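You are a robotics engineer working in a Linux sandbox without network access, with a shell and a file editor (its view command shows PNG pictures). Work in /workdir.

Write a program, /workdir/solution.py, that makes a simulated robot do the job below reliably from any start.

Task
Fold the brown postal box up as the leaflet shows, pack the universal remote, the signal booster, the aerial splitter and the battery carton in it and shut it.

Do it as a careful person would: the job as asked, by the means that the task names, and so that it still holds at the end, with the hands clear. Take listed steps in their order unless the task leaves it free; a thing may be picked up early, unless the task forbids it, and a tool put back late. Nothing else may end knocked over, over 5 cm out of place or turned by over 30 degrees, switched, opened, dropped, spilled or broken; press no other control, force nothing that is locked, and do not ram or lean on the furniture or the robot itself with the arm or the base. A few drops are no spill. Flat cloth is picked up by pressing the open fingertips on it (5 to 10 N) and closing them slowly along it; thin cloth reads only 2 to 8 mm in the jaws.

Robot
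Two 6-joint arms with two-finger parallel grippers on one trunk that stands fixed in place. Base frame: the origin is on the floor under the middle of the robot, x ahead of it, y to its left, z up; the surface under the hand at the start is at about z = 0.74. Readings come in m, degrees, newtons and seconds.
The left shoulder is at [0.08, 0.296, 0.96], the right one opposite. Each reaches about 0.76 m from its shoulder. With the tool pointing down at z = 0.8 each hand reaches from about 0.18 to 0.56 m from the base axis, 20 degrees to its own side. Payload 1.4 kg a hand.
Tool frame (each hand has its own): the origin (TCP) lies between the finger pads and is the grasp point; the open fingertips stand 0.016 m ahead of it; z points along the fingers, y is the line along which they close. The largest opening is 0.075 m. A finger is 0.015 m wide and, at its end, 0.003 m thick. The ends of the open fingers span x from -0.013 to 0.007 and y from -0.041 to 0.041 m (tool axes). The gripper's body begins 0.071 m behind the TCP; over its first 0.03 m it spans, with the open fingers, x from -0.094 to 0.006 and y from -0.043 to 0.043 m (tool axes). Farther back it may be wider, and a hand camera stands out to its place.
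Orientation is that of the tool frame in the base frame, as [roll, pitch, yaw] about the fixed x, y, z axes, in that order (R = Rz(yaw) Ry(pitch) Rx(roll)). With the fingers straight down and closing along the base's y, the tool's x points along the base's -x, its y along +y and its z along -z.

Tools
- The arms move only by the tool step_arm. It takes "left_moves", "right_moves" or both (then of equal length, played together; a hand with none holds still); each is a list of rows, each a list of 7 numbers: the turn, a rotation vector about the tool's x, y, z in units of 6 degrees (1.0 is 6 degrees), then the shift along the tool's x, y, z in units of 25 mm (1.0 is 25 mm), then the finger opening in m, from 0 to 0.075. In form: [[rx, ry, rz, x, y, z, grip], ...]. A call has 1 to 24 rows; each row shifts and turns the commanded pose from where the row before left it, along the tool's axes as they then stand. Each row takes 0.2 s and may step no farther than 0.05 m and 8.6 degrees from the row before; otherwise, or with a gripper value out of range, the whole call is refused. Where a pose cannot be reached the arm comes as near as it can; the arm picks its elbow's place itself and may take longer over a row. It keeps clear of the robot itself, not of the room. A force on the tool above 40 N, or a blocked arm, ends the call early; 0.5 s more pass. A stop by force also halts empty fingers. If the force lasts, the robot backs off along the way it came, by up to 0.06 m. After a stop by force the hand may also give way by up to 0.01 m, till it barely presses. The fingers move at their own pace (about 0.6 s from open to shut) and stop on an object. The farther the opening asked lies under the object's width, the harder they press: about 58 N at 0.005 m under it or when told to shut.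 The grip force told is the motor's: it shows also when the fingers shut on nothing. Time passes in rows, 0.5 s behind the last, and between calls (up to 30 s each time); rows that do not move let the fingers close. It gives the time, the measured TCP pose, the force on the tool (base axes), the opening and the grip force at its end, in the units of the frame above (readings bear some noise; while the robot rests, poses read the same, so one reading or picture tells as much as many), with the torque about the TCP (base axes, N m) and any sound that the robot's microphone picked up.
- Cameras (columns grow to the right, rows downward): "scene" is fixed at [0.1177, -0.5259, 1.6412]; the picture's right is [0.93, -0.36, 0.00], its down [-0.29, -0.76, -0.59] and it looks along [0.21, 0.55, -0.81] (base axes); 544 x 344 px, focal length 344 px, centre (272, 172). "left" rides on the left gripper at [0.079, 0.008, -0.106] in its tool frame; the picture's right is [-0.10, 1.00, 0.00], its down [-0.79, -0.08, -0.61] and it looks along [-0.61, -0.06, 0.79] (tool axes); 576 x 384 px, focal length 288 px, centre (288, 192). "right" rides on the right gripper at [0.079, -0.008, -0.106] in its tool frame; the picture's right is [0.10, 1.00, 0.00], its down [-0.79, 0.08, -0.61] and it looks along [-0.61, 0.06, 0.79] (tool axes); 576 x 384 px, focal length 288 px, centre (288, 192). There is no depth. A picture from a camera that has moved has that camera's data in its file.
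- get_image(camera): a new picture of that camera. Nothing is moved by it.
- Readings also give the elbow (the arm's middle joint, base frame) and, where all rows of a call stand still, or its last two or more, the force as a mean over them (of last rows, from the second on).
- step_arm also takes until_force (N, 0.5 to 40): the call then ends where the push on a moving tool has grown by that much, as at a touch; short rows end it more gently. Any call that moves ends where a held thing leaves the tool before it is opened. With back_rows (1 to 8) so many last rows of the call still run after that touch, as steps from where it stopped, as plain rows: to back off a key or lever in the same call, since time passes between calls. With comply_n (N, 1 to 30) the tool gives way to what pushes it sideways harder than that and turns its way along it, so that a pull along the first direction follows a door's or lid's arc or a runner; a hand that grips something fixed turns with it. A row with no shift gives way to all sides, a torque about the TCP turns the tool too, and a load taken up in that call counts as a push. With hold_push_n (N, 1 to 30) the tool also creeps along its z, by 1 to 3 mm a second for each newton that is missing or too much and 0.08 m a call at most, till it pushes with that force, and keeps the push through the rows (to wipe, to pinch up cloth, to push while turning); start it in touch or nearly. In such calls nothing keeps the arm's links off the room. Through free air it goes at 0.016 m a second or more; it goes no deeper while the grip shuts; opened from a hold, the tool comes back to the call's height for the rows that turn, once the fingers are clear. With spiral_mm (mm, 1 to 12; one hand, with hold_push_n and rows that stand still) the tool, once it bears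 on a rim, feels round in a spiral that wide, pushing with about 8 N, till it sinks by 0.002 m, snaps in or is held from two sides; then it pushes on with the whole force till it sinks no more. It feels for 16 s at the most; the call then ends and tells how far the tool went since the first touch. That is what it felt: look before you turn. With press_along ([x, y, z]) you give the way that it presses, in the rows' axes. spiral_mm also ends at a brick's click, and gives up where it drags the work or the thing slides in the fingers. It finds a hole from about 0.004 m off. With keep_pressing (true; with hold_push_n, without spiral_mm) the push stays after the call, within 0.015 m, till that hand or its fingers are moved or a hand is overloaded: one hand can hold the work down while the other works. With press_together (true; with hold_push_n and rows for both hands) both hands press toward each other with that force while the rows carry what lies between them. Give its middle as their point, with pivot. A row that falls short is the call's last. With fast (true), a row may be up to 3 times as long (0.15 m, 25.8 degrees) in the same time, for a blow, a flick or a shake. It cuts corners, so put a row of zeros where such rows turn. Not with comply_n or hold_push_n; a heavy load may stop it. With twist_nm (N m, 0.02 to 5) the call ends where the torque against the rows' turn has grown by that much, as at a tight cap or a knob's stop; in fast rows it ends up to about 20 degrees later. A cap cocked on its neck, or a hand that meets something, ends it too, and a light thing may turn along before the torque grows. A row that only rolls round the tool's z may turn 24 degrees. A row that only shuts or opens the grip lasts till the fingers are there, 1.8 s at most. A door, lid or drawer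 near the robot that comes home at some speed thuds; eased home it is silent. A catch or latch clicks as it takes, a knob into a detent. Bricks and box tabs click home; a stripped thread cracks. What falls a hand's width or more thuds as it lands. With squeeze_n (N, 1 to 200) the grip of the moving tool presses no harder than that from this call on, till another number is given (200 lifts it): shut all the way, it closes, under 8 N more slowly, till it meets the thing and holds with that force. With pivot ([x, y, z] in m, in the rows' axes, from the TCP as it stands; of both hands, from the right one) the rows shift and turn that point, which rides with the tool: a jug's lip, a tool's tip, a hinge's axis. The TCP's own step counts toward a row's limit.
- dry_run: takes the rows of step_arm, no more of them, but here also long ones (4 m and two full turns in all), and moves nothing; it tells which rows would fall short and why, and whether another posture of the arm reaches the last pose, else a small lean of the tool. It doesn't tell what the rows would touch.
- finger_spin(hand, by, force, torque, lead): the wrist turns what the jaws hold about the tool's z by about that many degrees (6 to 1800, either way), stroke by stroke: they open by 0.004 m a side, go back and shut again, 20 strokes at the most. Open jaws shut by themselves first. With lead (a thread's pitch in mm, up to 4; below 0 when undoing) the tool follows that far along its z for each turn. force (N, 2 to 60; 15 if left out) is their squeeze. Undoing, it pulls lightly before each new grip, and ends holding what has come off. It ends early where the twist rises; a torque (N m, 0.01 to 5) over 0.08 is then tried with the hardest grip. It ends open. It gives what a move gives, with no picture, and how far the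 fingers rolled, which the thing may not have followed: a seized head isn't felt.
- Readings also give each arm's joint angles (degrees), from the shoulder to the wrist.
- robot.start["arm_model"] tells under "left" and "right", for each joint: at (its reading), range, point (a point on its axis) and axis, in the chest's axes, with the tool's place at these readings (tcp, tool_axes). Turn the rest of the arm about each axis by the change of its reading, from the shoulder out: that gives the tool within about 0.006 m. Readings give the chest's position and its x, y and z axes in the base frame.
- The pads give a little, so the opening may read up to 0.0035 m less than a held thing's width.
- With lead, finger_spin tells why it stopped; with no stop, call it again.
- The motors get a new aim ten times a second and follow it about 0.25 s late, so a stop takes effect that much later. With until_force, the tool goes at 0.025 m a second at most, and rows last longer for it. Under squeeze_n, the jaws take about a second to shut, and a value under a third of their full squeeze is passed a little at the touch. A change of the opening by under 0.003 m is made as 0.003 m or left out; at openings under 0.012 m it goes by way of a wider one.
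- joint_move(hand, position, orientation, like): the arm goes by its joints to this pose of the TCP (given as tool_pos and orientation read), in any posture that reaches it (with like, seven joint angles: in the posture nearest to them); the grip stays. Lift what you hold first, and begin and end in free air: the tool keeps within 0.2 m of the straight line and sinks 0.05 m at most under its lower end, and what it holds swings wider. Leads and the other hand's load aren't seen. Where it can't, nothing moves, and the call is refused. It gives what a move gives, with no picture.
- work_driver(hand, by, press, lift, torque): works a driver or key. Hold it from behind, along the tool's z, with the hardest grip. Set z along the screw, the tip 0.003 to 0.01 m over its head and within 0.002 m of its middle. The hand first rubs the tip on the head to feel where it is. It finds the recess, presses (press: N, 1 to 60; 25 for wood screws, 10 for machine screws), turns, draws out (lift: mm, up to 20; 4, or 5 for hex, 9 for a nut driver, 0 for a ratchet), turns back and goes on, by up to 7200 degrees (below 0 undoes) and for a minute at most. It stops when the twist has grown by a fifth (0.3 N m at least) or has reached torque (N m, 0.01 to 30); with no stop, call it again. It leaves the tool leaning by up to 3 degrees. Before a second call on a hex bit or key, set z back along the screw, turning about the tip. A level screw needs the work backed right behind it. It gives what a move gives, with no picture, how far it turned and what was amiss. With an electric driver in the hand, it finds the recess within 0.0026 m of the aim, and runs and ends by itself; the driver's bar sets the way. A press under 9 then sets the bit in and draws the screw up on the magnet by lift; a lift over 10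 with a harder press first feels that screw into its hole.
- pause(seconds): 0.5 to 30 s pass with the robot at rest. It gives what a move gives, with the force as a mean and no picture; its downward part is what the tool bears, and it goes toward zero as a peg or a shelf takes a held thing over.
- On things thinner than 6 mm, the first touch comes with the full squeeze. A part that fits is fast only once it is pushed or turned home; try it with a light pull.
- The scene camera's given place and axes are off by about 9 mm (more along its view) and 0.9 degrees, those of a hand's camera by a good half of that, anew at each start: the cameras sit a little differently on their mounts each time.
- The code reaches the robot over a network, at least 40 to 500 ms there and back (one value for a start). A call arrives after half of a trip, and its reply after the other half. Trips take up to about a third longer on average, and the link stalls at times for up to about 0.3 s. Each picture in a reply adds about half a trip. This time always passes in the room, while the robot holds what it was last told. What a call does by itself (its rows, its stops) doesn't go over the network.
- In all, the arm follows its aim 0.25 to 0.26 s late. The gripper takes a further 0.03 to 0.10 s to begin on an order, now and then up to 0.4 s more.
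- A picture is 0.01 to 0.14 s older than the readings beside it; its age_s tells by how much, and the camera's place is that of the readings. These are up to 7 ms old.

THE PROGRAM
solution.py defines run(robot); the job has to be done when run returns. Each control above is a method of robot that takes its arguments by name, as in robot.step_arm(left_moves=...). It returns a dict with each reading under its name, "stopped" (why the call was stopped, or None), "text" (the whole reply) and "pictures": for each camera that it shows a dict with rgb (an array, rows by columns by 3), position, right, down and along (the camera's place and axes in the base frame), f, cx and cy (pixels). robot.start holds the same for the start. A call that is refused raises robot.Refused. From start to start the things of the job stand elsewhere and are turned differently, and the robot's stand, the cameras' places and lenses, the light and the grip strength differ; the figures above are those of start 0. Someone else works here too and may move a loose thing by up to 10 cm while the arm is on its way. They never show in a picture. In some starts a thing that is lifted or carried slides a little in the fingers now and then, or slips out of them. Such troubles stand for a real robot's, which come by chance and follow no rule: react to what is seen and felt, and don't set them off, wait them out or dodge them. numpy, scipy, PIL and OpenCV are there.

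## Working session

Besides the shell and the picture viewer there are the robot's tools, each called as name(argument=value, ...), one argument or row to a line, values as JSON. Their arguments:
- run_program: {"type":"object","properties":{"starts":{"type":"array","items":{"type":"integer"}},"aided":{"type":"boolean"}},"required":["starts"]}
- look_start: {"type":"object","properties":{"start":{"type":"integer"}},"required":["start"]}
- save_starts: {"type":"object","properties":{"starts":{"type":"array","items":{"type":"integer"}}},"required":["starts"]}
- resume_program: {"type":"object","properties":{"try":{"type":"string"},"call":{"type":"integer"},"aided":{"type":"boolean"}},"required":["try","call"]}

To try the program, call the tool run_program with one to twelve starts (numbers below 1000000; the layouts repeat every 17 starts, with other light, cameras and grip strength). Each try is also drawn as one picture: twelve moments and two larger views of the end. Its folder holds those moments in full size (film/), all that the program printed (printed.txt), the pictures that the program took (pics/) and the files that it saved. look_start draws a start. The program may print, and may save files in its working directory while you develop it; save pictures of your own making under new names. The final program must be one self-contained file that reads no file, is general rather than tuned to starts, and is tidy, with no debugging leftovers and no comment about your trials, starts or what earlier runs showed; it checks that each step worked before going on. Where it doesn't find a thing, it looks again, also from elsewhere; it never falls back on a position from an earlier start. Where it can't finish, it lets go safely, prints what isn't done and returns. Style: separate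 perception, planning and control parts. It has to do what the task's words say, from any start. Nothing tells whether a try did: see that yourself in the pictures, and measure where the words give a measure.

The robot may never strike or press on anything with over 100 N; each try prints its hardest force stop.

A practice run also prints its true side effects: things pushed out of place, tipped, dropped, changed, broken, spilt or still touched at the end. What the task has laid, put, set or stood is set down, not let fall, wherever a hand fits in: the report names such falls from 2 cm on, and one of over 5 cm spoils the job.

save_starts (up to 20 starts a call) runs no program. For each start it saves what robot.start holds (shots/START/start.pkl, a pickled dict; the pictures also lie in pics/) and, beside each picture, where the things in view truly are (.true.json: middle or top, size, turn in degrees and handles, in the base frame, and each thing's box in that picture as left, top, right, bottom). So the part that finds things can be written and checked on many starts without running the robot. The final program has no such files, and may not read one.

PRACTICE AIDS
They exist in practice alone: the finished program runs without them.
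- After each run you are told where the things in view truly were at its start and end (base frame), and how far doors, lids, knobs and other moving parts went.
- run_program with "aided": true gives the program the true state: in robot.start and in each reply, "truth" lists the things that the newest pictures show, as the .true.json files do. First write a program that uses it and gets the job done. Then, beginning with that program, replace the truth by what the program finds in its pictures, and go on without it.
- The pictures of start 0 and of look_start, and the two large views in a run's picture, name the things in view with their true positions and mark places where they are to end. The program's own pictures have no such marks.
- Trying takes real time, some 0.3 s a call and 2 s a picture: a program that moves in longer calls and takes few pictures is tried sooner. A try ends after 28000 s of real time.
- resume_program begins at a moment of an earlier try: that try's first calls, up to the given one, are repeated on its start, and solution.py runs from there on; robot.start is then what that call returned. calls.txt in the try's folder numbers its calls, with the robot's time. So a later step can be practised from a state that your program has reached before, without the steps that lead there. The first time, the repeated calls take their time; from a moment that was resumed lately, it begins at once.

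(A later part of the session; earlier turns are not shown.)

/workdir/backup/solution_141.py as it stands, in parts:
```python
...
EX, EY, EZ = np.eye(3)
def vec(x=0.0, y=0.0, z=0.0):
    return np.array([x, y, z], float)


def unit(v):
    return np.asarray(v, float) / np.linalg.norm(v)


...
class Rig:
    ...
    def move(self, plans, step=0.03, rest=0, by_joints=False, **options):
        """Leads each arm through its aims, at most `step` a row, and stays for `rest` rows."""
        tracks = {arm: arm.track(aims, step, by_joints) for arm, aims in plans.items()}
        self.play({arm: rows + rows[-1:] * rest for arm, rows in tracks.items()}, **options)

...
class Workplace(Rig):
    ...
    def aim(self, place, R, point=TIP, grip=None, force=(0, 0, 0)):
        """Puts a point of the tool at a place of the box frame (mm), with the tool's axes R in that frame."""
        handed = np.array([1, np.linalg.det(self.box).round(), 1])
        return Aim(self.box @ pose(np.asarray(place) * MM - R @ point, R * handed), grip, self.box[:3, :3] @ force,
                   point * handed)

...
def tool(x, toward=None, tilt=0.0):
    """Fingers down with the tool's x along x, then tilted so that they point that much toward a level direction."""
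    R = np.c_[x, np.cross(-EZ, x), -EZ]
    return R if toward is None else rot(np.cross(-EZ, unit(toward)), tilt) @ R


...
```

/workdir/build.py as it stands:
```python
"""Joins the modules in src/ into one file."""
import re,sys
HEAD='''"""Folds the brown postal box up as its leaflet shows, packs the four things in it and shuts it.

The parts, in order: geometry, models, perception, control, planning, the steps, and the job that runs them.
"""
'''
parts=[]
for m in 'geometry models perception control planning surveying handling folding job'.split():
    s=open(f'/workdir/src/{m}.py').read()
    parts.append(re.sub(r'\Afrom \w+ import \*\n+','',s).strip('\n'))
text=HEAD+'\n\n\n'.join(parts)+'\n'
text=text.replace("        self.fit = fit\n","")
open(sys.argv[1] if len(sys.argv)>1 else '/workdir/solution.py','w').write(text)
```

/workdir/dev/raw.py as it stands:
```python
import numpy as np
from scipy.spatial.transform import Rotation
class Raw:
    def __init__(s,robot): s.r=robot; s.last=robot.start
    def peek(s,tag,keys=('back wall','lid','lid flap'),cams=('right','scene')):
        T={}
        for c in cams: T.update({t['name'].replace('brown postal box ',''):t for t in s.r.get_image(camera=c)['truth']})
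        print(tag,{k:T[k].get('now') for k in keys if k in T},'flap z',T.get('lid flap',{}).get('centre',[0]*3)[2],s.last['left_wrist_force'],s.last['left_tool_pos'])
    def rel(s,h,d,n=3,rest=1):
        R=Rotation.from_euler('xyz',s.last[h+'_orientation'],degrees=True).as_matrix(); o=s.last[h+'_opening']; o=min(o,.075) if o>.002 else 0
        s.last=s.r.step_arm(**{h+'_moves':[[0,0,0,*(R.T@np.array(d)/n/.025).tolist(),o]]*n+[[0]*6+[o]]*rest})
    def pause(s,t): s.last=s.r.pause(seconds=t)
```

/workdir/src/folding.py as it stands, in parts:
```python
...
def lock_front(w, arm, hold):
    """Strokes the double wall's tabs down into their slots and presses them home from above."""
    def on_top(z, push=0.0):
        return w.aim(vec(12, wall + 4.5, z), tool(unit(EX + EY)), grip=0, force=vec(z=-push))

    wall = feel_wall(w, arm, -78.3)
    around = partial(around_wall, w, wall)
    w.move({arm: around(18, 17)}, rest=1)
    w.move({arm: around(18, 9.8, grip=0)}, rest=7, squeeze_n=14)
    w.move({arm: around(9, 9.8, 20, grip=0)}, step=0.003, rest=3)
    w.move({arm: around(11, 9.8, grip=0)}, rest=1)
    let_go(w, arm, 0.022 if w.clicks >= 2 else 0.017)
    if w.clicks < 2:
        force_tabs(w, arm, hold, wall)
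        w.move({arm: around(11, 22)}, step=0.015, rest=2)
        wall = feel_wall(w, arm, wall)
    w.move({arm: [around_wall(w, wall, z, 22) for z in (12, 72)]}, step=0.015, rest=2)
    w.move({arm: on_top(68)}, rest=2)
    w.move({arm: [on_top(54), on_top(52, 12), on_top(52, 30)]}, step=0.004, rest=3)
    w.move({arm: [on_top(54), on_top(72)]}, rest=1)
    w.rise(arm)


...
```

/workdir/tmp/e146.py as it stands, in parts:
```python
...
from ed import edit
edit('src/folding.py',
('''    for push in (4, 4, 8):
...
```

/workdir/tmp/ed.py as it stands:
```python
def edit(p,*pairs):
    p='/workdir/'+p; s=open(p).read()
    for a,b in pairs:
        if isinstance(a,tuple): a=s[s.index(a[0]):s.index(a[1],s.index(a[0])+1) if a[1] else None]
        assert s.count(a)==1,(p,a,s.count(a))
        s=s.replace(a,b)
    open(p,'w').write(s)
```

resume_program(
  try="141_start264",
  call=279,
  aided=true,
)

```text
start 264: the program ran to its end; ended at 458 s after 11 calls; force stops 1, the hardest at 42 N; side effects: wj box is still touched; picture: runs/146_start264/film.png
truly, at the start (base frame, m): brown postal box middle [0.499, 0.039, 0.741], turned 167.0 degrees; universal remote middle [0.713, 0.33, 0.749], turned 151.0 degrees; brown postal box inside top [0.499, 0.038, 0.743], turned 167.0 degrees; signal booster middle [0.583, -0.364, 0.751], turned 38.0 degrees; aerial splitter middle [0.352, -0.393, 0.748], turned 171.0 degrees; battery carton middle [0.468, 0.328, 0.748], turned -60.0 degrees; brown postal box right lid wing middle [0.337, -0.138, 0.741], turned to 0.0 degrees (shut 90.0, open 0.0); brown postal box right side middle [0.376, 0.069, 0.741], turned to 0.0 degrees (shut 90.0, open 0.0); brown postal box lid middle [0.451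, -0.162, 0.741], turned to 0.0 degrees (shut 90.0, open 0.0); brown postal box right front ear middle [0.401, 0.173, 0.741], turned to -0.0 degrees (shut 90.0, open 0.0); brown postal box right back ear middle [0.352, -0.034, 0.741], turned to 0.0 degrees (shut 90.0, open 0.0); brown postal box lid flap middle [0.428, -0.256, 0.741], turned to 0.0 degrees (shut 90.0, open 0.0); brown postal box back wall middle [0.474, -0.064, 0.741], turned to -0.0 degrees (shut 90.0, open 0.0); brown postal box left lid wing middle [0.563, -0.192, 0.741], turned to 0.0 degrees (shut 90.0, open 0.0); brown postal box front wall middle [0.524, 0.143, 0.741], turned to -0.0 degrees (shut 90.0, open 0.0); brown postal box wall top middle [0.53, 0.17, 0.741], turned to -0.0 degrees (shut 90.0, open 0.0)
truly, at the end (base frame, m): brown postal box middle [0.387, 0.026, 0.741], turned -179.0 degrees; universal remote middle [0.713, 0.33, 0.749], turned 151.0 degrees; brown postal box inside top [0.387, 0.024, 0.743], turned -179.0 degrees; signal booster middle [0.583, -0.364, 0.751], turned 38.0 degrees; aerial splitter middle [0.352, -0.393, 0.748], turned 171.0 degrees; battery carton middle [0.468, 0.328, 0.748], turned -60.0 degrees; brown postal box wall top middle [0.386, 0.104, 0.791], turned to 88.6 degrees (shut 90.0, open 0.0); brown postal box inner wall middle [0.386, 0.1, 0.767], turned to 90.6 degrees (shut 90.0, open 0.0); brown postal box front wall middle [0.386, 0.107, 0.766], turned to 89.4 degrees (shut 90.0, open 0.0); brown postal box right back ear middle [0.314, -0.055, 0.766], turned to 87.3 degrees (shut 90.0, open 0.0); brown postal box right front ear middle [0.313, 0.103, 0.766], turned to 89.6 degrees (shut 90.0, open 0.0); brown postal box right side middle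 [0.285, 0.024, 0.766], turned to 89.2 degrees (shut 90.0, open 0.0); brown postal box back wall middle [0.389, -0.081, 0.741], turned to 0.0 degrees (shut 90.0, open 0.0); brown postal box left back ear middle [0.463, -0.053, 0.766], turned to 86.8 degrees (shut 90.0, open 0.0); brown postal box left side middle [0.489, 0.027, 0.766], turned to 89.2 degrees (shut 90.0, open 0.0); brown postal box lid middle [0.391, -0.182, 0.741], turned to -0.0 degrees (shut 90.0, open 0.0)
truly, parts that move: brown postal box right lid wing turns from 90 (shut) to 0 (open) degrees: 0 at the start, 0 to 0.1 on the way, 0.1 at the end; brown postal box right side turns from 90 (shut) to 0 (open) degrees: 0 at the start, 0 to 159.4 on the way, 89.2 at the end; brown postal box lid turns from 90 (shut) to 0 (open) degrees: 0 at the start, 0 to 0 on the way, -0 at the end; brown postal box right front ear turns from 90 (shut) to 0 (open) degrees: -0 at the start, -73.5 to 149.9 on the way, 89.6 at the end; brown postal box right back ear turns from 90 (shut) to 0 (open) degrees: 0 at the start, -73.4 to 163.6 on the way, 87.3 at the end; brown postal box lid flap turns from 90 (shut) to 0 (open) degrees: 0 at the start, 0 to 0 on the way, 0 at the end; brown postal box back wall turns from 90 (shut) to 0 (open) degrees: -0 at the start, -0.2 to -0 on the way, 0 at the end; brown postal box left lid wing turns from 90 (shut) to 0 (open) degrees: 0 at the start, 0 to 0.1 on the way, 0.1 at the end
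left [[0.366, 0.107, 0.8034], [175.5, -2.7, -131.1], [1.9, 0.0, 27.6], 0.0]
right [[0.361, -0.0037, 0.7478], [151.4, -2.0, -178.9], [0.7, -3.4, 23.6], 0.0]
front wall (90.5, [0.386, 0.107, 0.766], None)
wall top (83.9, [0.386, 0.103, 0.791], None)
inner wall (95.2, [0.386, 0.1, 0.767], None)
brown postal box (None, [0.387, 0.025, 0.741], -179.0)
press {'front wall': 90.3, 'wall top': 88.6, 'inner wall': 90.5} flap z 0 [0.6, 2.0, 14.6] [0.3678, 0.1031, 0.8063]
up {'front wall': 89.4, 'wall top': 88.6, 'inner wall': 90.6} flap z 0 [0.5, -0.7, -1.9] [0.3645, 0.1068, 0.8318]
```

```bash
cd /workdir; cat > solution.py <<'EOF'
import sys; sys.path.insert(0,'/workdir/dev')
from raw import Raw
import numpy as np
K=('front wall','wall top','inner wall')
def run(robot):
    w=Raw(robot); C=('right','scene')
    for dy in (-.004,.004,.004,-.004,-.004,.004):
        w.rel('left',(0,dy,0),2,1); w.peek('rock %+.0f'%(dy*1000),K,C)
    for k in range(7):
        w.rel('left',(0,0,-.001),1,2); w.peek('press %d %s'%(k+1,w.last['stopped']),K,C)
        if w.last['stopped']: break
    w.rel('left',(0,0,.035)); w.peek('up',K,C)
EOF
```

```text
(no output)
```

resume_program(
  try="141_start264",
  call=279,
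  aided=true,
)

```text
start 264: the program ran to its end; ended at 474 s after 42 calls; force stops 0; side effects: wj box is still touched; picture: runs/147_start264/film.png
truly, at the start (base frame, m): brown postal box middle [0.499, 0.039, 0.741], turned 167.0 degrees; universal remote middle [0.713, 0.33, 0.749], turned 151.0 degrees; brown postal box inside top [0.499, 0.038, 0.743], turned 167.0 degrees; signal booster middle [0.583, -0.364, 0.751], turned 38.0 degrees; aerial splitter middle [0.352, -0.393, 0.748], turned 171.0 degrees; battery carton middle [0.468, 0.328, 0.748], turned -60.0 degrees; brown postal box right lid wing middle [0.337, -0.138, 0.741], turned to 0.0 degrees (shut 90.0, open 0.0); brown postal box right side middle [0.376, 0.069, 0.741], turned to 0.0 degrees (shut 90.0, open 0.0); brown postal box lid middle [0.451, -0.162, 0.741], turned to 0.0 degrees (shut 90.0, open 0.0); brown postal box right front ear middle [0.401, 0.173, 0.741], turned to -0.0 degrees (shut 90.0, open 0.0); brown postal box right back ear middle [0.352, -0.034, 0.741], turned to 0.0 degrees (shut 90.0, open 0.0); brown postal box lid flap middle [0.428, -0.256, 0.741], turned to 0.0 degrees (shut 90.0, open 0.0); brown postal box back wall middle [0.474, -0.064, 0.741], turned to -0.0 degrees (shut 90.0, open 0.0); brown postal box left lid wing middle [0.563, -0.192, 0.741], turned to 0.0 degrees (shut 90.0, open 0.0); brown postal box front wall middle [0.524, 0.143, 0.741], turned to -0.0 degrees (shut 90.0, open 0.0); brown postal box wall top middle [0.53, 0.17, 0.741], turned to -0.0 degrees (shut 90.0, open 0.0)
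truly, at the end (base frame, m): brown postal box middle [0.387, 0.025, 0.741], turned -179.0 degrees; universal remote middle [0.713, 0.33, 0.749], turned 151.0 degrees; brown postal box inside top [0.387, 0.024, 0.743], turned -179.0 degrees; signal booster middle [0.583, -0.364, 0.751], turned 38.0 degrees; aerial splitter middle [0.352, -0.393, 0.748], turned 171.0 degrees; battery carton middle [0.468, 0.328, 0.748], turned -60.0 degrees; brown postal box wall top middle [0.386, 0.104, 0.79], turned to 91.3 degrees (shut 90.0, open 0.0); brown postal box front wall middle [0.386, 0.107, 0.766], turned to 89.4 degrees (shut 90.0, open 0.0); brown postal box inner wall middle [0.386, 0.1, 0.766], turned to 87.8 degrees (shut 90.0, open 0.0); brown postal box right front ear middle [0.314, 0.103, 0.766], turned to 89.6 degrees (shut 90.0, open 0.0); brown postal box right back ear middle [0.314, -0.055, 0.766], turned to 87.3 degrees (shut 90.0, open 0.0); brown postal box right side middle [0.286, 0.024, 0.766], turned to 89.5 degrees (shut 90.0, open 0.0); brown postal box back wall middle [0.389, -0.081, 0.742], turned to 0.0 degrees (shut 90.0, open 0.0); brown postal box left back ear middle [0.463, -0.053, 0.766], turned to 86.8 degrees (shut 90.0, open 0.0); brown postal box left side middle [0.489, 0.027, 0.766], turned to 89.5 degrees (shut 90.0, open 0.0); brown postal box lid middle [0.391, -0.182, 0.742], turned to -0.0 degrees (shut 90.0, open 0.0)
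truly, parts that move: brown postal box right lid wing turns from 90 (shut) to 0 (open) degrees: 0 at the start, 0 to 0 on the way, 0 at the end; brown postal box right side turns from 90 (shut) to 0 (open) degrees: 0 at the start, 0 to 89.5 on the way, 89.5 at the end; brown postal box lid turns from 90 (shut) to 0 (open) degrees: 0 at the start, 0 to 0 on the way, -0 at the end; brown postal box right front ear turns from 90 (shut) to 0 (open) degrees: -0 at the start, -0 to 90 on the way, 89.6 at the end; brown postal box right back ear turns from 90 (shut) to 0 (open) degrees: 0 at the start, 0 to 87.3 on the way, 87.3 at the end; brown postal box lid flap turns from 90 (shut) to 0 (open) degrees: 0 at the start, 0 to 0 on the way, 0 at the end; brown postal box back wall turns from 90 (shut) to 0 (open) degrees: -0 at the start, -0 to -0 on the way, 0 at the end; brown postal box left lid wing turns from 90 (shut) to 0 (open) degrees: 0 at the start, 0 to 0 on the way, 0 at the end
rock -4 {'front wall': 90.5, 'wall top': 87.6, 'inner wall': 91.5} flap z 0 [-0.1, 1.5, 28.1] [0.3653, 0.1056, 0.8027]
rock +4 {'front wall': 90.5, 'wall top': 89.3, 'inner wall': 91.2} flap z 0 [1.5, -0.8, 27.7] [0.3663, 0.1072, 0.8032]
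rock +4 {'front wall': 90.5, 'wall top': 89.4, 'inner wall': 91.1} flap z 0 [0.7, -1.8, 27.4] [0.367, 0.1082, 0.8033]
rock -4 {'front wall': 90.5, 'wall top': 89.4, 'inner wall': 91.1} flap z 0 [0.0, 1.3, 26.5] [0.3661, 0.1056, 0.8036]
rock -4 {'front wall': 90.5, 'wall top': 89.6, 'inner wall': 90.9} flap z 0 [-0.4, 1.7, 27.0] [0.366, 0.1051, 0.8035]
rock +4 {'front wall': 90.5, 'wall top': 89.7, 'inner wall': 90.8} flap z 0 [2.0, -1.1, 27.3] [0.3668, 0.1074, 0.8037]
press 1 None {'front wall': 90.5, 'wall top': 89.8, 'inner wall': 90.7} flap z 0 [2.1, -0.7, 28.2] [0.3663, 0.1072, 0.8028]
press 2 None {'front wall': 90.5, 'wall top': 89.8, 'inner wall': 90.7} flap z 0 [-0.4, -0.3, 28.1] [0.3659, 0.1074, 0.8011]
press 3 None {'front wall': 90.5, 'wall top': 89.9, 'inner wall': 90.7} flap z 0 [-0.5, -1.6, 27.9] [0.3657, 0.108, 0.8006]
press 4 None {'front wall': 90.5, 'wall top': 90.1, 'inner wall': 90.4} flap z 0 [0.5, -0.5, 30.5] [0.3654, 0.1076, 0.8005]
press 5 None {'front wall': 90.5, 'wall top': 91.2, 'inner wall': 89.4} flap z 0 [1.2, -0.9, 33.7] [0.3652, 0.1076, 0.8]
press 6 None {'front wall': 90.5, 'wall top': 91.8, 'inner wall': 88.8} flap z 0 [0.7, 0.4, 34.0] [0.3653, 0.1079, 0.7997]
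press 7 None {'front wall': 90.5, 'wall top': 92.0, 'inner wall': 88.5} flap z 0 [0.9, 0.0, 33.8] [0.3654, 0.108, 0.7996]
up {'front wall': 89.4, 'wall top': 91.3, 'inner wall': 87.8} flap z 0 [1.1, 0.4, -2.4] [0.3683, 0.1163, 0.8129]
```

```bash
cd /workdir; cat > tmp/e148.py <<'EOF'
import sys; sys.path.insert(0,'tmp')
from ed import edit
edit('src/folding.py',
('''    """Strokes the double wall's tabs down into their slots and presses them home from above."""
    def on_top(z, push=0.0):
        return w.aim(vec(12, wall + 4.5, z), tool(unit(EX + EY)), grip=0, force=vec(z=-push))
''','''    """Strokes the double wall's tabs down into their slots and rocks them home from above."""
    def on_top(z, push=0.0, inward=0.0):
        return w.aim(vec(12, wall + 4.5 + inward, z), tool(unit(EX + EY)), grip=0, force=vec(z=-push))
'''),
('''on_top(52, 30)]}, step=0.004, rest=3)
''','''on_top(52, 30)]}, step=0.004, rest=3)
    w.move({arm: [on_top(52, 30, inward) for inward in (4, 4, -3, -3, 0)]}, step=0.002, rest=1)
'''))
EOF
python tmp/e148.py; python build.py && cp solution.py backup/solution_148.py && rm -rf backup/src_148 && cp -r src backup/src_148; echo long: $(awk 'length>120' solution.py | wc -l); diff solution.py backup/solution_141.py
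```

```text
long: 0
1968,1970c1968,1970
<     """Strokes the double wall's tabs down into their slots and rocks them home from above."""
<     def on_top(z, push=0.0, inward=0.0):
<         return w.aim(vec(12, wall + 4.5 + inward, z), tool(unit(EX + EY)), grip=0, force=vec(z=-push))
---
>     """Strokes the double wall's tabs down into their slots and presses them home from above."""
>     def on_top(z, push=0.0):
>         return w.aim(vec(12, wall + 4.5, z), tool(unit(EX + EY)), grip=0, force=vec(z=-push))
1986d1985
<     w.move({arm: [on_top(52, 30, inward) for inward in (4, 4, -3, -3, 0)]}, step=0.002, rest=1)
2209c2208
<     for again, push in enumerate((4, 4, 6, 8)):      # after the first press the back wall springs out and lifts the lid
---
>     for push in (4, 4, 8):
2211c2210
<         if again and arm.pose()[2, 3] < at(92, 20, 38).T[2, 3] + 0.005:
---
>         if arm.pose()[2, 3] < at(92, 20, 38).T[2, 3] + 0.005:
```

run_program(
  starts=[266,267,268,269,270,271,272,273,274,275,276,277],
)

```text
start 266: the program ran to its end; ended at 967 s after 524 calls; force stops 0; side effects: none; picture: runs/148_start266/film.png
truly, at the start (base frame, m): brown postal box middle [0.387, -0.045, 0.741], turned 169.0 degrees; universal remote middle [0.417, 0.315, 0.749], turned 64.0 degrees; brown postal box inside top [0.387, -0.047, 0.743], turned 169.0 degrees; signal booster middle [0.233, -0.449, 0.751], turned -36.0 degrees; aerial splitter middle [0.513, -0.398, 0.748], turned 40.0 degrees; battery carton middle [0.239, 0.331, 0.748], turned 75.0 degrees; brown postal box lid middle [0.348, -0.249, 0.741], turned to 0.0 degrees (shut 90.0, open 0.0); brown postal box right front ear middle [0.284, 0.084, 0.741], turned to -0.0 degrees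 (shut 90.0, open 0.0); brown postal box lid flap middle [0.33, -0.344, 0.741], turned to 0.0 degrees (shut 90.0, open 0.0); brown postal box wall top middle [0.412, 0.086, 0.741], turned to -0.0 degrees (shut 90.0, open 0.0); brown postal box front wall middle [0.407, 0.059, 0.741], turned to -0.0 degrees (shut 90.0, open 0.0); brown postal box inner wall middle [0.418, 0.113, 0.741], turned to -0.0 degrees (shut 90.0, open 0.0); brown postal box left lid wing middle [0.462, -0.274, 0.741], turned to 0.0 degrees (shut 90.0, open 0.0); brown postal box back wall middle [0.367, -0.15, 0.741], turned to -0.0 degrees (shut 90.0, open 0.0); brown postal box right lid wing middle [0.234, -0.23, 0.741], turned to 0.0 degrees (shut 90.0, open 0.0); brown postal box right side middle [0.263, -0.022, 0.741], turned to 0.0 degrees (shut 90.0, open 0.0)
truly, at the end (base frame, m): brown postal box middle [0.397, 0.062, 0.741], turned -180.0 degrees; universal remote middle [0.402, 0.092, 0.752], turned 88.0 degrees; brown postal box inside top [0.397, 0.06, 0.743], turned -180.0 degrees; aerial splitter middle [0.335, 0.039, 0.751], turned 89.0 degrees; battery carton middle [0.375, 0.033, 0.751], turned 1.0 degrees; brown postal box wall top middle [0.397, 0.141, 0.79], turned to 94.5 degrees (shut 90.0, open 0.0); brown postal box front wall middle [0.397, 0.144, 0.766], turned to 89.4 degrees (shut 90.0, open 0.0); brown postal box inner wall middle [0.397, 0.137, 0.766], turned to 84.7 degrees (shut 90.0, open 0.0); brown postal box lid flap middle [0.397, 0.132, 0.765], turned to 85.2 degrees (shut 90.0, open 0.0); brown postal box lid middle [0.397, 0.055, 0.788], turned to 94.5 degrees (shut 90.0, open 0.0); brown postal box back wall middle [0.397, -0.021, 0.766], turned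 to 87.6 degrees (shut 90.0, open 0.0); brown postal box left side middle [0.498, 0.062, 0.766], turned to 90.4 degrees (shut 90.0, open 0.0)
truly, parts that move: brown postal box lid turns from 90 (shut) to 0 (open) degrees: 0 at the start, -2.9 to 94.5 on the way, 94.5 at the end; brown postal box right front ear turns from 90 (shut) to 0 (open) degrees: -0 at the start, -69.2 to 154 on the way, 89.6 at the end; brown postal box lid flap turns from 90 (shut) to 0 (open) degrees: 0 at the start, 0 to 127.3 on the way, 85.2 at the end; brown postal box wall top turns from 90 (shut) to 0 (open) degrees: -0 at the start, -0 to 98 on the way, 94.5 at the end; brown postal box front wall turns from 90 (shut) to 0 (open) degrees: -0 at the start, -0.1 to 90.6 on the way, 89.4 at the end; brown postal box inner wall turns from 90 (shut) to 0 (open) degrees: -0 at the start, -1.1 to 110 on the way, 84.7 at the end; brown postal box left lid wing turns from 90 (shut) to 0 (open) degrees: 0 at the start, 0 to 172 on the way, 97 at the end; brown postal box back wall turns from 90 (shut) to 0 (open) degrees: -0 at the start, -0 to 90.5 on the way, 87.6 at the end
The box is folded, packed and shut.

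start 267: the program ran to its end; ended at 877 s after 503 calls; force stops 0; side effects: none; picture: runs/148_start267/film.png
truly, at the start (base frame, m): brown postal box middle [0.376, -0.057, 0.741], turned 168.0 degrees; universal remote middle [0.489, 0.348, 0.749], turned -30.0 degrees; brown postal box inside top [0.376, -0.059, 0.743], turned 168.0 degrees; signal booster middle [0.447, -0.497, 0.751], turned 140.0 degrees; aerial splitter middle [0.31, -0.442, 0.748], turned 18.0 degrees; battery carton middle [0.216, 0.128, 0.748], turned 5.0 degrees; brown postal box lid middle [0.334, -0.26, 0.741], turned to 0.0 degrees (shut 90.0, open 0.0); brown postal box right lid wing middle [0.22, -0.239, 0.741], turned to 0.0 degrees (shut 90.0, open 0.0); brown postal box lid flap middle [0.314, -0.354, 0.741], turned to 0.0 degrees (shut 90.0, open 0.0); brown postal box back wall middle [0.354, -0.161, 0.741], turned to -0.0 degrees (shut 90.0, open 0.0); brown postal box right back ear middle [0.231, -0.135, 0.741], turned to 0.0 degrees (shut 90.0, open 0.0); brown postal box left lid wing middle [0.447, -0.287, 0.741], turned to 0.0 degrees (shut 90.0, open 0.0); brown postal box left back ear middle [0.478, -0.186, 0.741], turned to 0.0 degrees (shut 90.0, open 0.0); brown postal box right side middle [0.253, -0.031, 0.741], turned to 0.0 degrees (shut 90.0, open 0.0); brown postal box left side middle [0.5, -0.083, 0.741], turned to 0.0 degrees (shut 90.0, open 0.0); brown postal box inner wall middle [0.409, 0.101, 0.741], turned to -0.0 degrees (shut 90.0, open 0.0)
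truly, at the end (base frame, m): brown postal box middle [0.41, 0.051, 0.741], turned -179.0 degrees; universal remote middle [0.413, 0.083, 0.752], turned -89.0 degrees; brown postal box wall top middle [0.408, 0.129, 0.79], turned to 93.6 degrees (shut 90.0, open 0.0); brown postal box front wall middle [0.408, 0.133, 0.766], turned to 89.4 degrees (shut 90.0, open 0.0); brown postal box inner wall middle [0.408, 0.125, 0.766], turned to 85.6 degrees (shut 90.0, open 0.0); brown postal box lid flap middle [0.408, 0.121, 0.767], turned to 86.1 degrees (shut 90.0, open 0.0); brown postal box right side middle [0.309, 0.048, 0.766], turned to 89.9 degrees (shut 90.0, open 0.0); brown postal box lid middle [0.41, 0.044, 0.789], turned to 93.6 degrees (shut 90.0, open 0.0); brown postal box back wall middle [0.412, -0.032, 0.766], turned to 87.5 degrees (shut 90.0, open 0.0); brown postal box left side middle [0.512, 0.053, 0.766], turned to 90.0 degrees (shut 90.0, open 0.0)
truly, parts that move: brown postal box lid turns from 90 (shut) to 0 (open) degrees: 0 at the start, -2.8 to 93.6 on the way, 93.6 at the end; brown postal box right lid wing turns from 90 (shut) to 0 (open) degrees: 0 at the start, 0 to 164.5 on the way, 90 at the end; brown postal box lid flap turns from 90 (shut) to 0 (open) degrees: 0 at the start, 0 to 123.5 on the way, 86.1 at the end; brown postal box back wall turns from 90 (shut) to 0 (open) degrees: -0 at the start, -0 to 90.5 on the way, 87.5 at the end; brown postal box right back ear turns from 90 (shut) to 0 (open) degrees: 0 at the start, -71.1 to 160.7 on the way, 89.4 at the end; brown postal box left lid wing turns from 90 (shut) to 0 (open) degrees: 0 at the start, 0 to 172 on the way, 96.4 at the end; brown postal box left back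 ear turns from 90 (shut) to 0 (open) degrees: 0 at the start, -72.7 to 163.8 on the way, 89.4 at the end; brown postal box right side turns from 90 (shut) to 0 (open) degrees: 0 at the start, 0 to 158.7 on the way, 89.9 at the end
The box is folded, packed and shut.

start 268: the program ran to its end; ended at 852 s after 518 calls; force stops 0; side effects: none; picture: runs/148_start268/film.png
truly, at the start (base frame, m): brown postal box middle [0.487, 0.007, 0.741], turned -171.0 degrees; universal remote middle [0.593, 0.29, 0.749], turned 134.0 degrees; brown postal box inside top [0.487, 0.005, 0.743], turned -171.0 degrees; signal booster middle [0.435, -0.37, 0.751], turned -108.0 degrees; aerial splitter middle [0.392, -0.464, 0.748], turned 79.0 degrees; battery carton middle [0.455, 0.29, 0.748], turned -10.0 degrees; brown postal box right front ear middle [0.346, 0.094, 0.741], turned to -0.0 degrees (shut 90.0, open 0.0); brown postal box right side middle [0.362, -0.012, 0.741], turned to 0.0 degrees (shut 90.0, open 0.0); brown postal box front wall middle [0.471, 0.112, 0.741], turned to -0.0 degrees (shut 90.0, open 0.0); brown postal box wall top middle [0.467, 0.139, 0.741], turned to -0.0 degrees (shut 90.0, open 0.0); brown postal box inner wall middle [0.463, 0.166, 0.741], turned to -0.0 degrees (shut 90.0, open 0.0); brown postal box right back ear middle [0.378, -0.117, 0.741], turned to 0.0 degrees (shut 90.0, open 0.0); brown postal box right lid wing middle [0.404, -0.219, 0.741], turned to 0.0 degrees (shut 90.0, open 0.0); brown postal box back wall middle [0.503, -0.098, 0.741], turned to -0.0 degrees (shut 90.0, open 0.0); brown postal box lid middle [0.518, -0.198, 0.741], turned to 0.0 degrees (shut 90.0, open 0.0);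 brown postal box left front ear middle [0.595, 0.132, 0.741], turned to -0.0 degrees (shut 90.0, open 0.0)
truly, at the end (base frame, m): brown postal box middle [0.402, 0.044, 0.741], turned -179.0 degrees; universal remote middle [0.405, 0.076, 0.752], turned 91.0 degrees; brown postal box wall top middle [0.4, 0.123, 0.791], turned to 90.4 degrees (shut 90.0, open 0.0); brown postal box front wall middle [0.4, 0.126, 0.766], turned to 89.4 degrees (shut 90.0, open 0.0); brown postal box lid flap middle [0.4, 0.115, 0.766], turned to 86.6 degrees (shut 90.0, open 0.0); brown postal box right side middle [0.301, 0.041, 0.766], turned to 90.0 degrees (shut 90.0, open 0.0); brown postal box back wall middle [0.404, -0.038, 0.766], turned to 88.2 degrees (shut 90.0, open 0.0); brown postal box lid middle [0.402, 0.038, 0.789], turned to 93.2 degrees (shut 90.0, open 0.0); brown postal box left side middle [0.504, 0.047, 0.766], turned to 89.4 degrees (shut 90.0, open 0.0)
truly, parts that move: brown postal box right front ear turns from 90 (shut) to 0 (open) degrees: -0 at the start, -69.5 to 152.6 on the way, 89.6 at the end; brown postal box right side turns from 90 (shut) to 0 (open) degrees: 0 at the start, 0 to 158.1 on the way, 90 at the end; brown postal box front wall turns from 90 (shut) to 0 (open) degrees: -0 at the start, -0.1 to 90.5 on the way, 89.4 at the end; brown postal box wall top turns from 90 (shut) to 0 (open) degrees: -0 at the start, -0 to 97 on the way, 90.4 at the end; brown postal box inner wall turns from 90 (shut) to 0 (open) degrees: -0 at the start, -0 to 110.8 on the way, 88.8 at the end; brown postal box right back ear turns from 90 (shut) to 0 (open) degrees: 0 at the start, -69.4 to 160.2 on the way, 90 at the end; brown postal box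 right lid wing turns from 90 (shut) to 0 (open) degrees: 0 at the start, 0 to 168.7 on the way, 90.8 at the end; brown postal box back wall turns from 90 (shut) to 0 (open) degrees: -0 at the start, -0 to 90.5 on the way, 88.2 at the end
The box is folded, packed and shut.

start 269: the program ran to its end; ended at 889 s after 496 calls; force stops 0; side effects: none; picture: runs/148_start269/film.png
truly, at the start (base frame, m): brown postal box middle [0.422, -0.027, 0.741], turned 158.0 degrees; universal remote middle [0.444, 0.287, 0.749], turned -119.0 degrees; brown postal box inside top [0.421, -0.028, 0.743], turned 158.0 degrees; signal booster middle [0.436, -0.39, 0.751], turned 3.0 degrees; aerial splitter middle [0.388, -0.526, 0.748], turned 155.0 degrees; battery carton middle [0.574, 0.4, 0.748], turned -130.0 degrees; brown postal box right side middle [0.305, 0.021, 0.741], turned to 0.0 degrees (shut 90.0, open 0.0); brown postal box right front ear middle [0.346, 0.12, 0.741], turned to -0.0 degrees (shut 90.0, open 0.0); brown postal box right lid wing middle [0.235, -0.178, 0.741], turned to 0.0 degrees (shut 90.0, open 0.0); brown postal box right back ear middle [0.265, -0.077, 0.741], turned to 0.0 degrees (shut 90.0, open 0.0); brown postal box back wall middle [0.382, -0.125, 0.741], turned to -0.0 degrees (shut 90.0, open 0.0); brown postal box lid middle [0.343, -0.219, 0.741], turned to -0.0 degrees (shut 90.0, open 0.0); brown postal box lid flap middle [0.307, -0.308, 0.741], turned to 0.0 degrees (shut 90.0, open 0.0); brown postal box front wall middle [0.462, 0.072, 0.741], turned to -0.0 degrees (shut 90.0, open 0.0); brown postal box wall top middle [0.473, 0.097, 0.741], turned to -0.0 degrees (shut 90.0, open 0.0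); brown postal box left lid wing middle [0.45, -0.265, 0.741], turned to 0.0 degrees (shut 90.0, open 0.0)
truly, at the end (base frame, m): brown postal box middle [0.401, 0.026, 0.741], turned -180.0 degrees; universal remote middle [0.405, 0.057, 0.752], turned -90.0 degrees; brown postal box inside top [0.401, 0.025, 0.743], turned -180.0 degrees; battery carton middle [0.38, -0.001, 0.751], turned -180.0 degrees; brown postal box wall top middle [0.401, 0.105, 0.79], turned to 93.3 degrees (shut 90.0, open 0.0); brown postal box front wall middle [0.401, 0.108, 0.766], turned to 89.4 degrees (shut 90.0, open 0.0); brown postal box inner wall middle [0.401, 0.101, 0.766], turned to 85.9 degrees (shut 90.0, open 0.0); brown postal box lid flap middle [0.401, 0.097, 0.765], turned to 85.2 degrees (shut 90.0, open 0.0); brown postal box back wall middle [0.401, -0.056, 0.766], turned to 87.6 degrees (shut 90.0, open 0.0); brown postal box right side middle [0.3, 0.026, 0.766], turned to 89.6 degrees (shut 90.0, open 0.0); brown postal box lid middle [0.401, 0.019, 0.788], turned to 94.5 degrees (shut 90.0, open 0.0); brown postal box left side middle [0.503, 0.027, 0.766], turned to 89.6 degrees (shut 90.0, open 0.0)
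truly, parts that move: brown postal box right side turns from 90 (shut) to 0 (open) degrees: 0 at the start, 0 to 157.9 on the way, 89.6 at the end; brown postal box right front ear turns from 90 (shut) to 0 (open) degrees: -0 at the start, -68.7 to 155.7 on the way, 89.6 at the end; brown postal box right lid wing turns from 90 (shut) to 0 (open) degrees: 0 at the start, 0 to 167.2 on the way, 91 at the end; brown postal box right back ear turns from 90 (shut) to 0 (open) degrees: 0 at the start, -68.6 to 163.1 on the way, 89.4 at the end; brown postal box back wall turns from 90 (shut) to 0 (open) degrees: -0 at the start, -0 to 90.5 on the way, 87.6 at the end; brown postal box lid turns from 90 (shut) to 0 (open) degrees: -0 at the start, -2.8 to 94.5 on the way, 94.5 at the end; brown postal box lid flap turns from 90 (shut) to 0 (open) degrees: 0 at the start, 0 to 122.1 on the way, 85.2 at the end; brown postal box front wall turns from 90 (shut) to 0 (open) degrees: -0 at the start, -0.1 to 90.6 on the way, 89.4 at the end
The box is folded, packed and shut.

start 270: the program ran to its end; ended at 883 s after 518 calls; force stops 0; side effects: none; picture: runs/148_start270/film.png
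truly, at the start (base frame, m): brown postal box middle [0.413, 0.112, 0.741], turned 155.0 degrees; universal remote middle [0.285, 0.492, 0.749], turned -180.0 degrees; brown postal box inside top [0.412, 0.111, 0.743], turned 155.0 degrees; signal booster middle [0.303, -0.401, 0.751], turned 35.0 degrees; aerial splitter middle [0.413, -0.323, 0.748], turned -12.0 degrees; battery carton middle [0.234, 0.237, 0.748], turned 162.0 degrees; brown postal box right front ear middle [0.344, 0.263, 0.741], turned to -0.0 degrees (shut 90.0, open 0.0); brown postal box right side middle [0.299, 0.165, 0.741], turned to 0.0 degrees (shut 90.0, open 0.0); brown postal box front wall middle [0.458, 0.209, 0.741], turned to -0.0 degrees (shut 90.0, open 0.0); brown postal box wall top middle [0.469, 0.234, 0.741], turned to -0.0 degrees (shut 90.0, open 0.0); brown postal box inner wall middle [0.481, 0.259, 0.741], turned to -0.0 degrees (shut 90.0, open 0.0); brown postal box right back ear middle [0.255, 0.069, 0.741], turned to 0.0 degrees (shut 90.0, open 0.0); brown postal box back wall middle [0.369, 0.016, 0.741], turned to -0.0 degrees (shut 90.0, open 0.0); brown postal box left front ear middle [0.573, 0.157, 0.741], turned to -0.0 degrees (shut 90.0, open 0.0); brown postal box left side middle [0.528, 0.06, 0.741], turned to 0.0 degrees (shut 90.0, open 0.0); brown postal box lid flap middle [0.286, -0.164, 0.741], turned to 0.0 degrees (shut 90.0, open 0.0)
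truly, at the end (base frame, m): brown postal box middle [0.405, 0.043, 0.741], turned 176.0 degrees; universal remote middle [0.412, 0.074, 0.752], turned 86.0 degrees; brown postal box inside top [0.405, 0.042, 0.743], turned 176.0 degrees; brown postal box wall top middle [0.411, 0.122, 0.79], turned to 92.4 degrees (shut 90.0, open 0.0); brown postal box front wall middle [0.411, 0.125, 0.766], turned to 89.4 degrees (shut 90.0, open 0.0); brown postal box inner wall middle [0.411, 0.118, 0.766], turned to 86.8 degrees (shut 90.0, open 0.0); brown postal box lid flap middle [0.41, 0.113, 0.764], turned to 85.4 degrees (shut 90.0, open 0.0); brown postal box right side middle [0.304, 0.05, 0.766], turned to 90.1 degrees (shut 90.0, open 0.0); brown postal box lid middle [0.405, 0.037, 0.787], turned to 94.4 degrees (shut 90.0, open 0.0); brown postal box back wall middle [0.4, -0.039, 0.766], turned to 88.0 degrees (shut 90.0, open 0.0); brown postal box left side middle [0.507, 0.036, 0.766], turned to 89.6 degrees (shut 90.0, open 0.0)
truly, parts that move: brown postal box right front ear turns from 90 (shut) to 0 (open) degrees: -0 at the start, -69.8 to 154.6 on the way, 89.6 at the end; brown postal box right side turns from 90 (shut) to 0 (open) degrees: 0 at the start, 0 to 158.3 on the way, 90.1 at the end; brown postal box front wall turns from 90 (shut) to 0 (open) degrees: -0 at the start, -0.1 to 90.6 on the way, 89.4 at the end; brown postal box wall top turns from 90 (shut) to 0 (open) degrees: -0 at the start, -0 to 97.9 on the way, 92.4 at the end; brown postal box inner wall turns from 90 (shut) to 0 (open) degrees: -0 at the start, -0 to 109.6 on the way, 86.8 at the end; brown postal box right back ear turns from 90 (shut) to 0 (open) degrees: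 0 at the start, -69.8 to 162.4 on the way, 90 at the end; brown postal box back wall turns from 90 (shut) to 0 (open) degrees: -0 at the start, -0 to 90.5 on the way, 88 at the end; brown postal box left front ear turns from 90 (shut) to 0 (open) degrees: -0 at the start, -46.1 to 169 on the way, 89.6 at the end
The box is folded, packed and shut.

start 271: the program ran to its end; ended at 896 s after 524 calls; force stops 0; side effects: none; picture: runs/148_start271/film.png
truly, at the start (base frame, m): brown postal box middle [0.477, 0.02, 0.741], turned -155.0 degrees; universal remote middle [0.419, 0.284, 0.749], turned -83.0 degrees; brown postal box inside top [0.478, 0.018, 0.743], turned -155.0 degrees; signal booster middle [0.662, -0.392, 0.751], turned 103.0 degrees; aerial splitter middle [0.515, -0.357, 0.748], turned -169.0 degrees; battery carton middle [0.57, 0.285, 0.748], turned -81.0 degrees; brown postal box right back ear middle [0.408, -0.13, 0.741], turned to 0.0 degrees (shut 90.0, open 0.0); brown postal box right side middle [0.363, -0.034, 0.741], turned to 0.0 degrees (shut 90.0, open 0.0); brown postal box right lid wing middle [0.462, -0.22, 0.741], turned to 0.0 degrees (shut 90.0, open 0.0); brown postal box right front ear middle [0.317, 0.063, 0.741], turned to -0.0 degrees (shut 90.0, open 0.0); brown postal box back wall middle [0.523, -0.076, 0.741], turned to -0.0 degrees (shut 90.0, open 0.0); brown postal box lid middle [0.566, -0.167, 0.741], turned to 0.0 degrees (shut 90.0, open 0.0); brown postal box front wall middle [0.431, 0.116, 0.741], turned to -0.0 degrees (shut 90.0, open 0.0); brown postal box wall top middle [0.42, 0.141, 0.741], turned to -0.0 degrees (shut 90.0, open 0.0); brown postal box lid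 flap middle [0.607, -0.255, 0.741], turned to 0.0 degrees (shut 90.0, open 0.0); brown postal box inner wall middle [0.408, 0.166, 0.741], turned to -0.0 degrees (shut 90.0, open 0.0)
truly, at the end (base frame, m): brown postal box middle [0.41, 0.055, 0.741], turned -177.0 degrees; universal remote middle [0.41, 0.084, 0.752], turned -88.0 degrees; brown postal box wall top middle [0.406, 0.133, 0.79], turned to 92.9 degrees (shut 90.0, open 0.0); brown postal box front wall middle [0.406, 0.136, 0.766], turned to 89.4 degrees (shut 90.0, open 0.0); brown postal box inner wall middle [0.407, 0.129, 0.766], turned to 86.2 degrees (shut 90.0, open 0.0); brown postal box lid flap middle [0.407, 0.125, 0.767], turned to 85.9 degrees (shut 90.0, open 0.0); brown postal box right side middle [0.309, 0.05, 0.766], turned to 90.2 degrees (shut 90.0, open 0.0); brown postal box lid middle [0.41, 0.048, 0.789], turned to 93.8 degrees (shut 90.0, open 0.0); brown postal box back wall middle [0.414, -0.028, 0.766], turned to 87.5 degrees (shut 90.0, open 0.0); brown postal box left side middle [0.512, 0.059, 0.766], turned to 89.7 degrees (shut 90.0, open 0.0)
truly, parts that move: brown postal box right back ear turns from 90 (shut) to 0 (open) degrees: 0 at the start, -70.9 to 160.6 on the way, 89.4 at the end; brown postal box right side turns from 90 (shut) to 0 (open) degrees: 0 at the start, 0 to 158.6 on the way, 90.2 at the end; brown postal box right lid wing turns from 90 (shut) to 0 (open) degrees: 0 at the start, 0 to 168.1 on the way, 90.8 at the end; brown postal box right front ear turns from 90 (shut) to 0 (open) degrees: -0 at the start, -71 to 150.6 on the way, 89.6 at the end; brown postal box back wall turns from 90 (shut) to 0 (open) degrees: -0 at the start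, -0 to 90.6 on the way, 87.5 at the end; brown postal box lid turns from 90 (shut) to 0 (open) degrees: 0 at the start, -2.8 to 93.8 on the way, 93.8 at the end; brown postal box front wall turns from 90 (shut) to 0 (open) degrees: -0 at the start, -0 to 90.6 on the way, 89.4 at the end; brown postal box wall top turns from 90 (shut) to 0 (open) degrees: -0 at the start, -0 to 97.7 on the way, 92.9 at the end
The box is folded, packed and shut.

start 272: the program ran to its end; ended at 1088 s after 544 calls; force stops 0; side effects: none; picture: runs/148_start272/film.png
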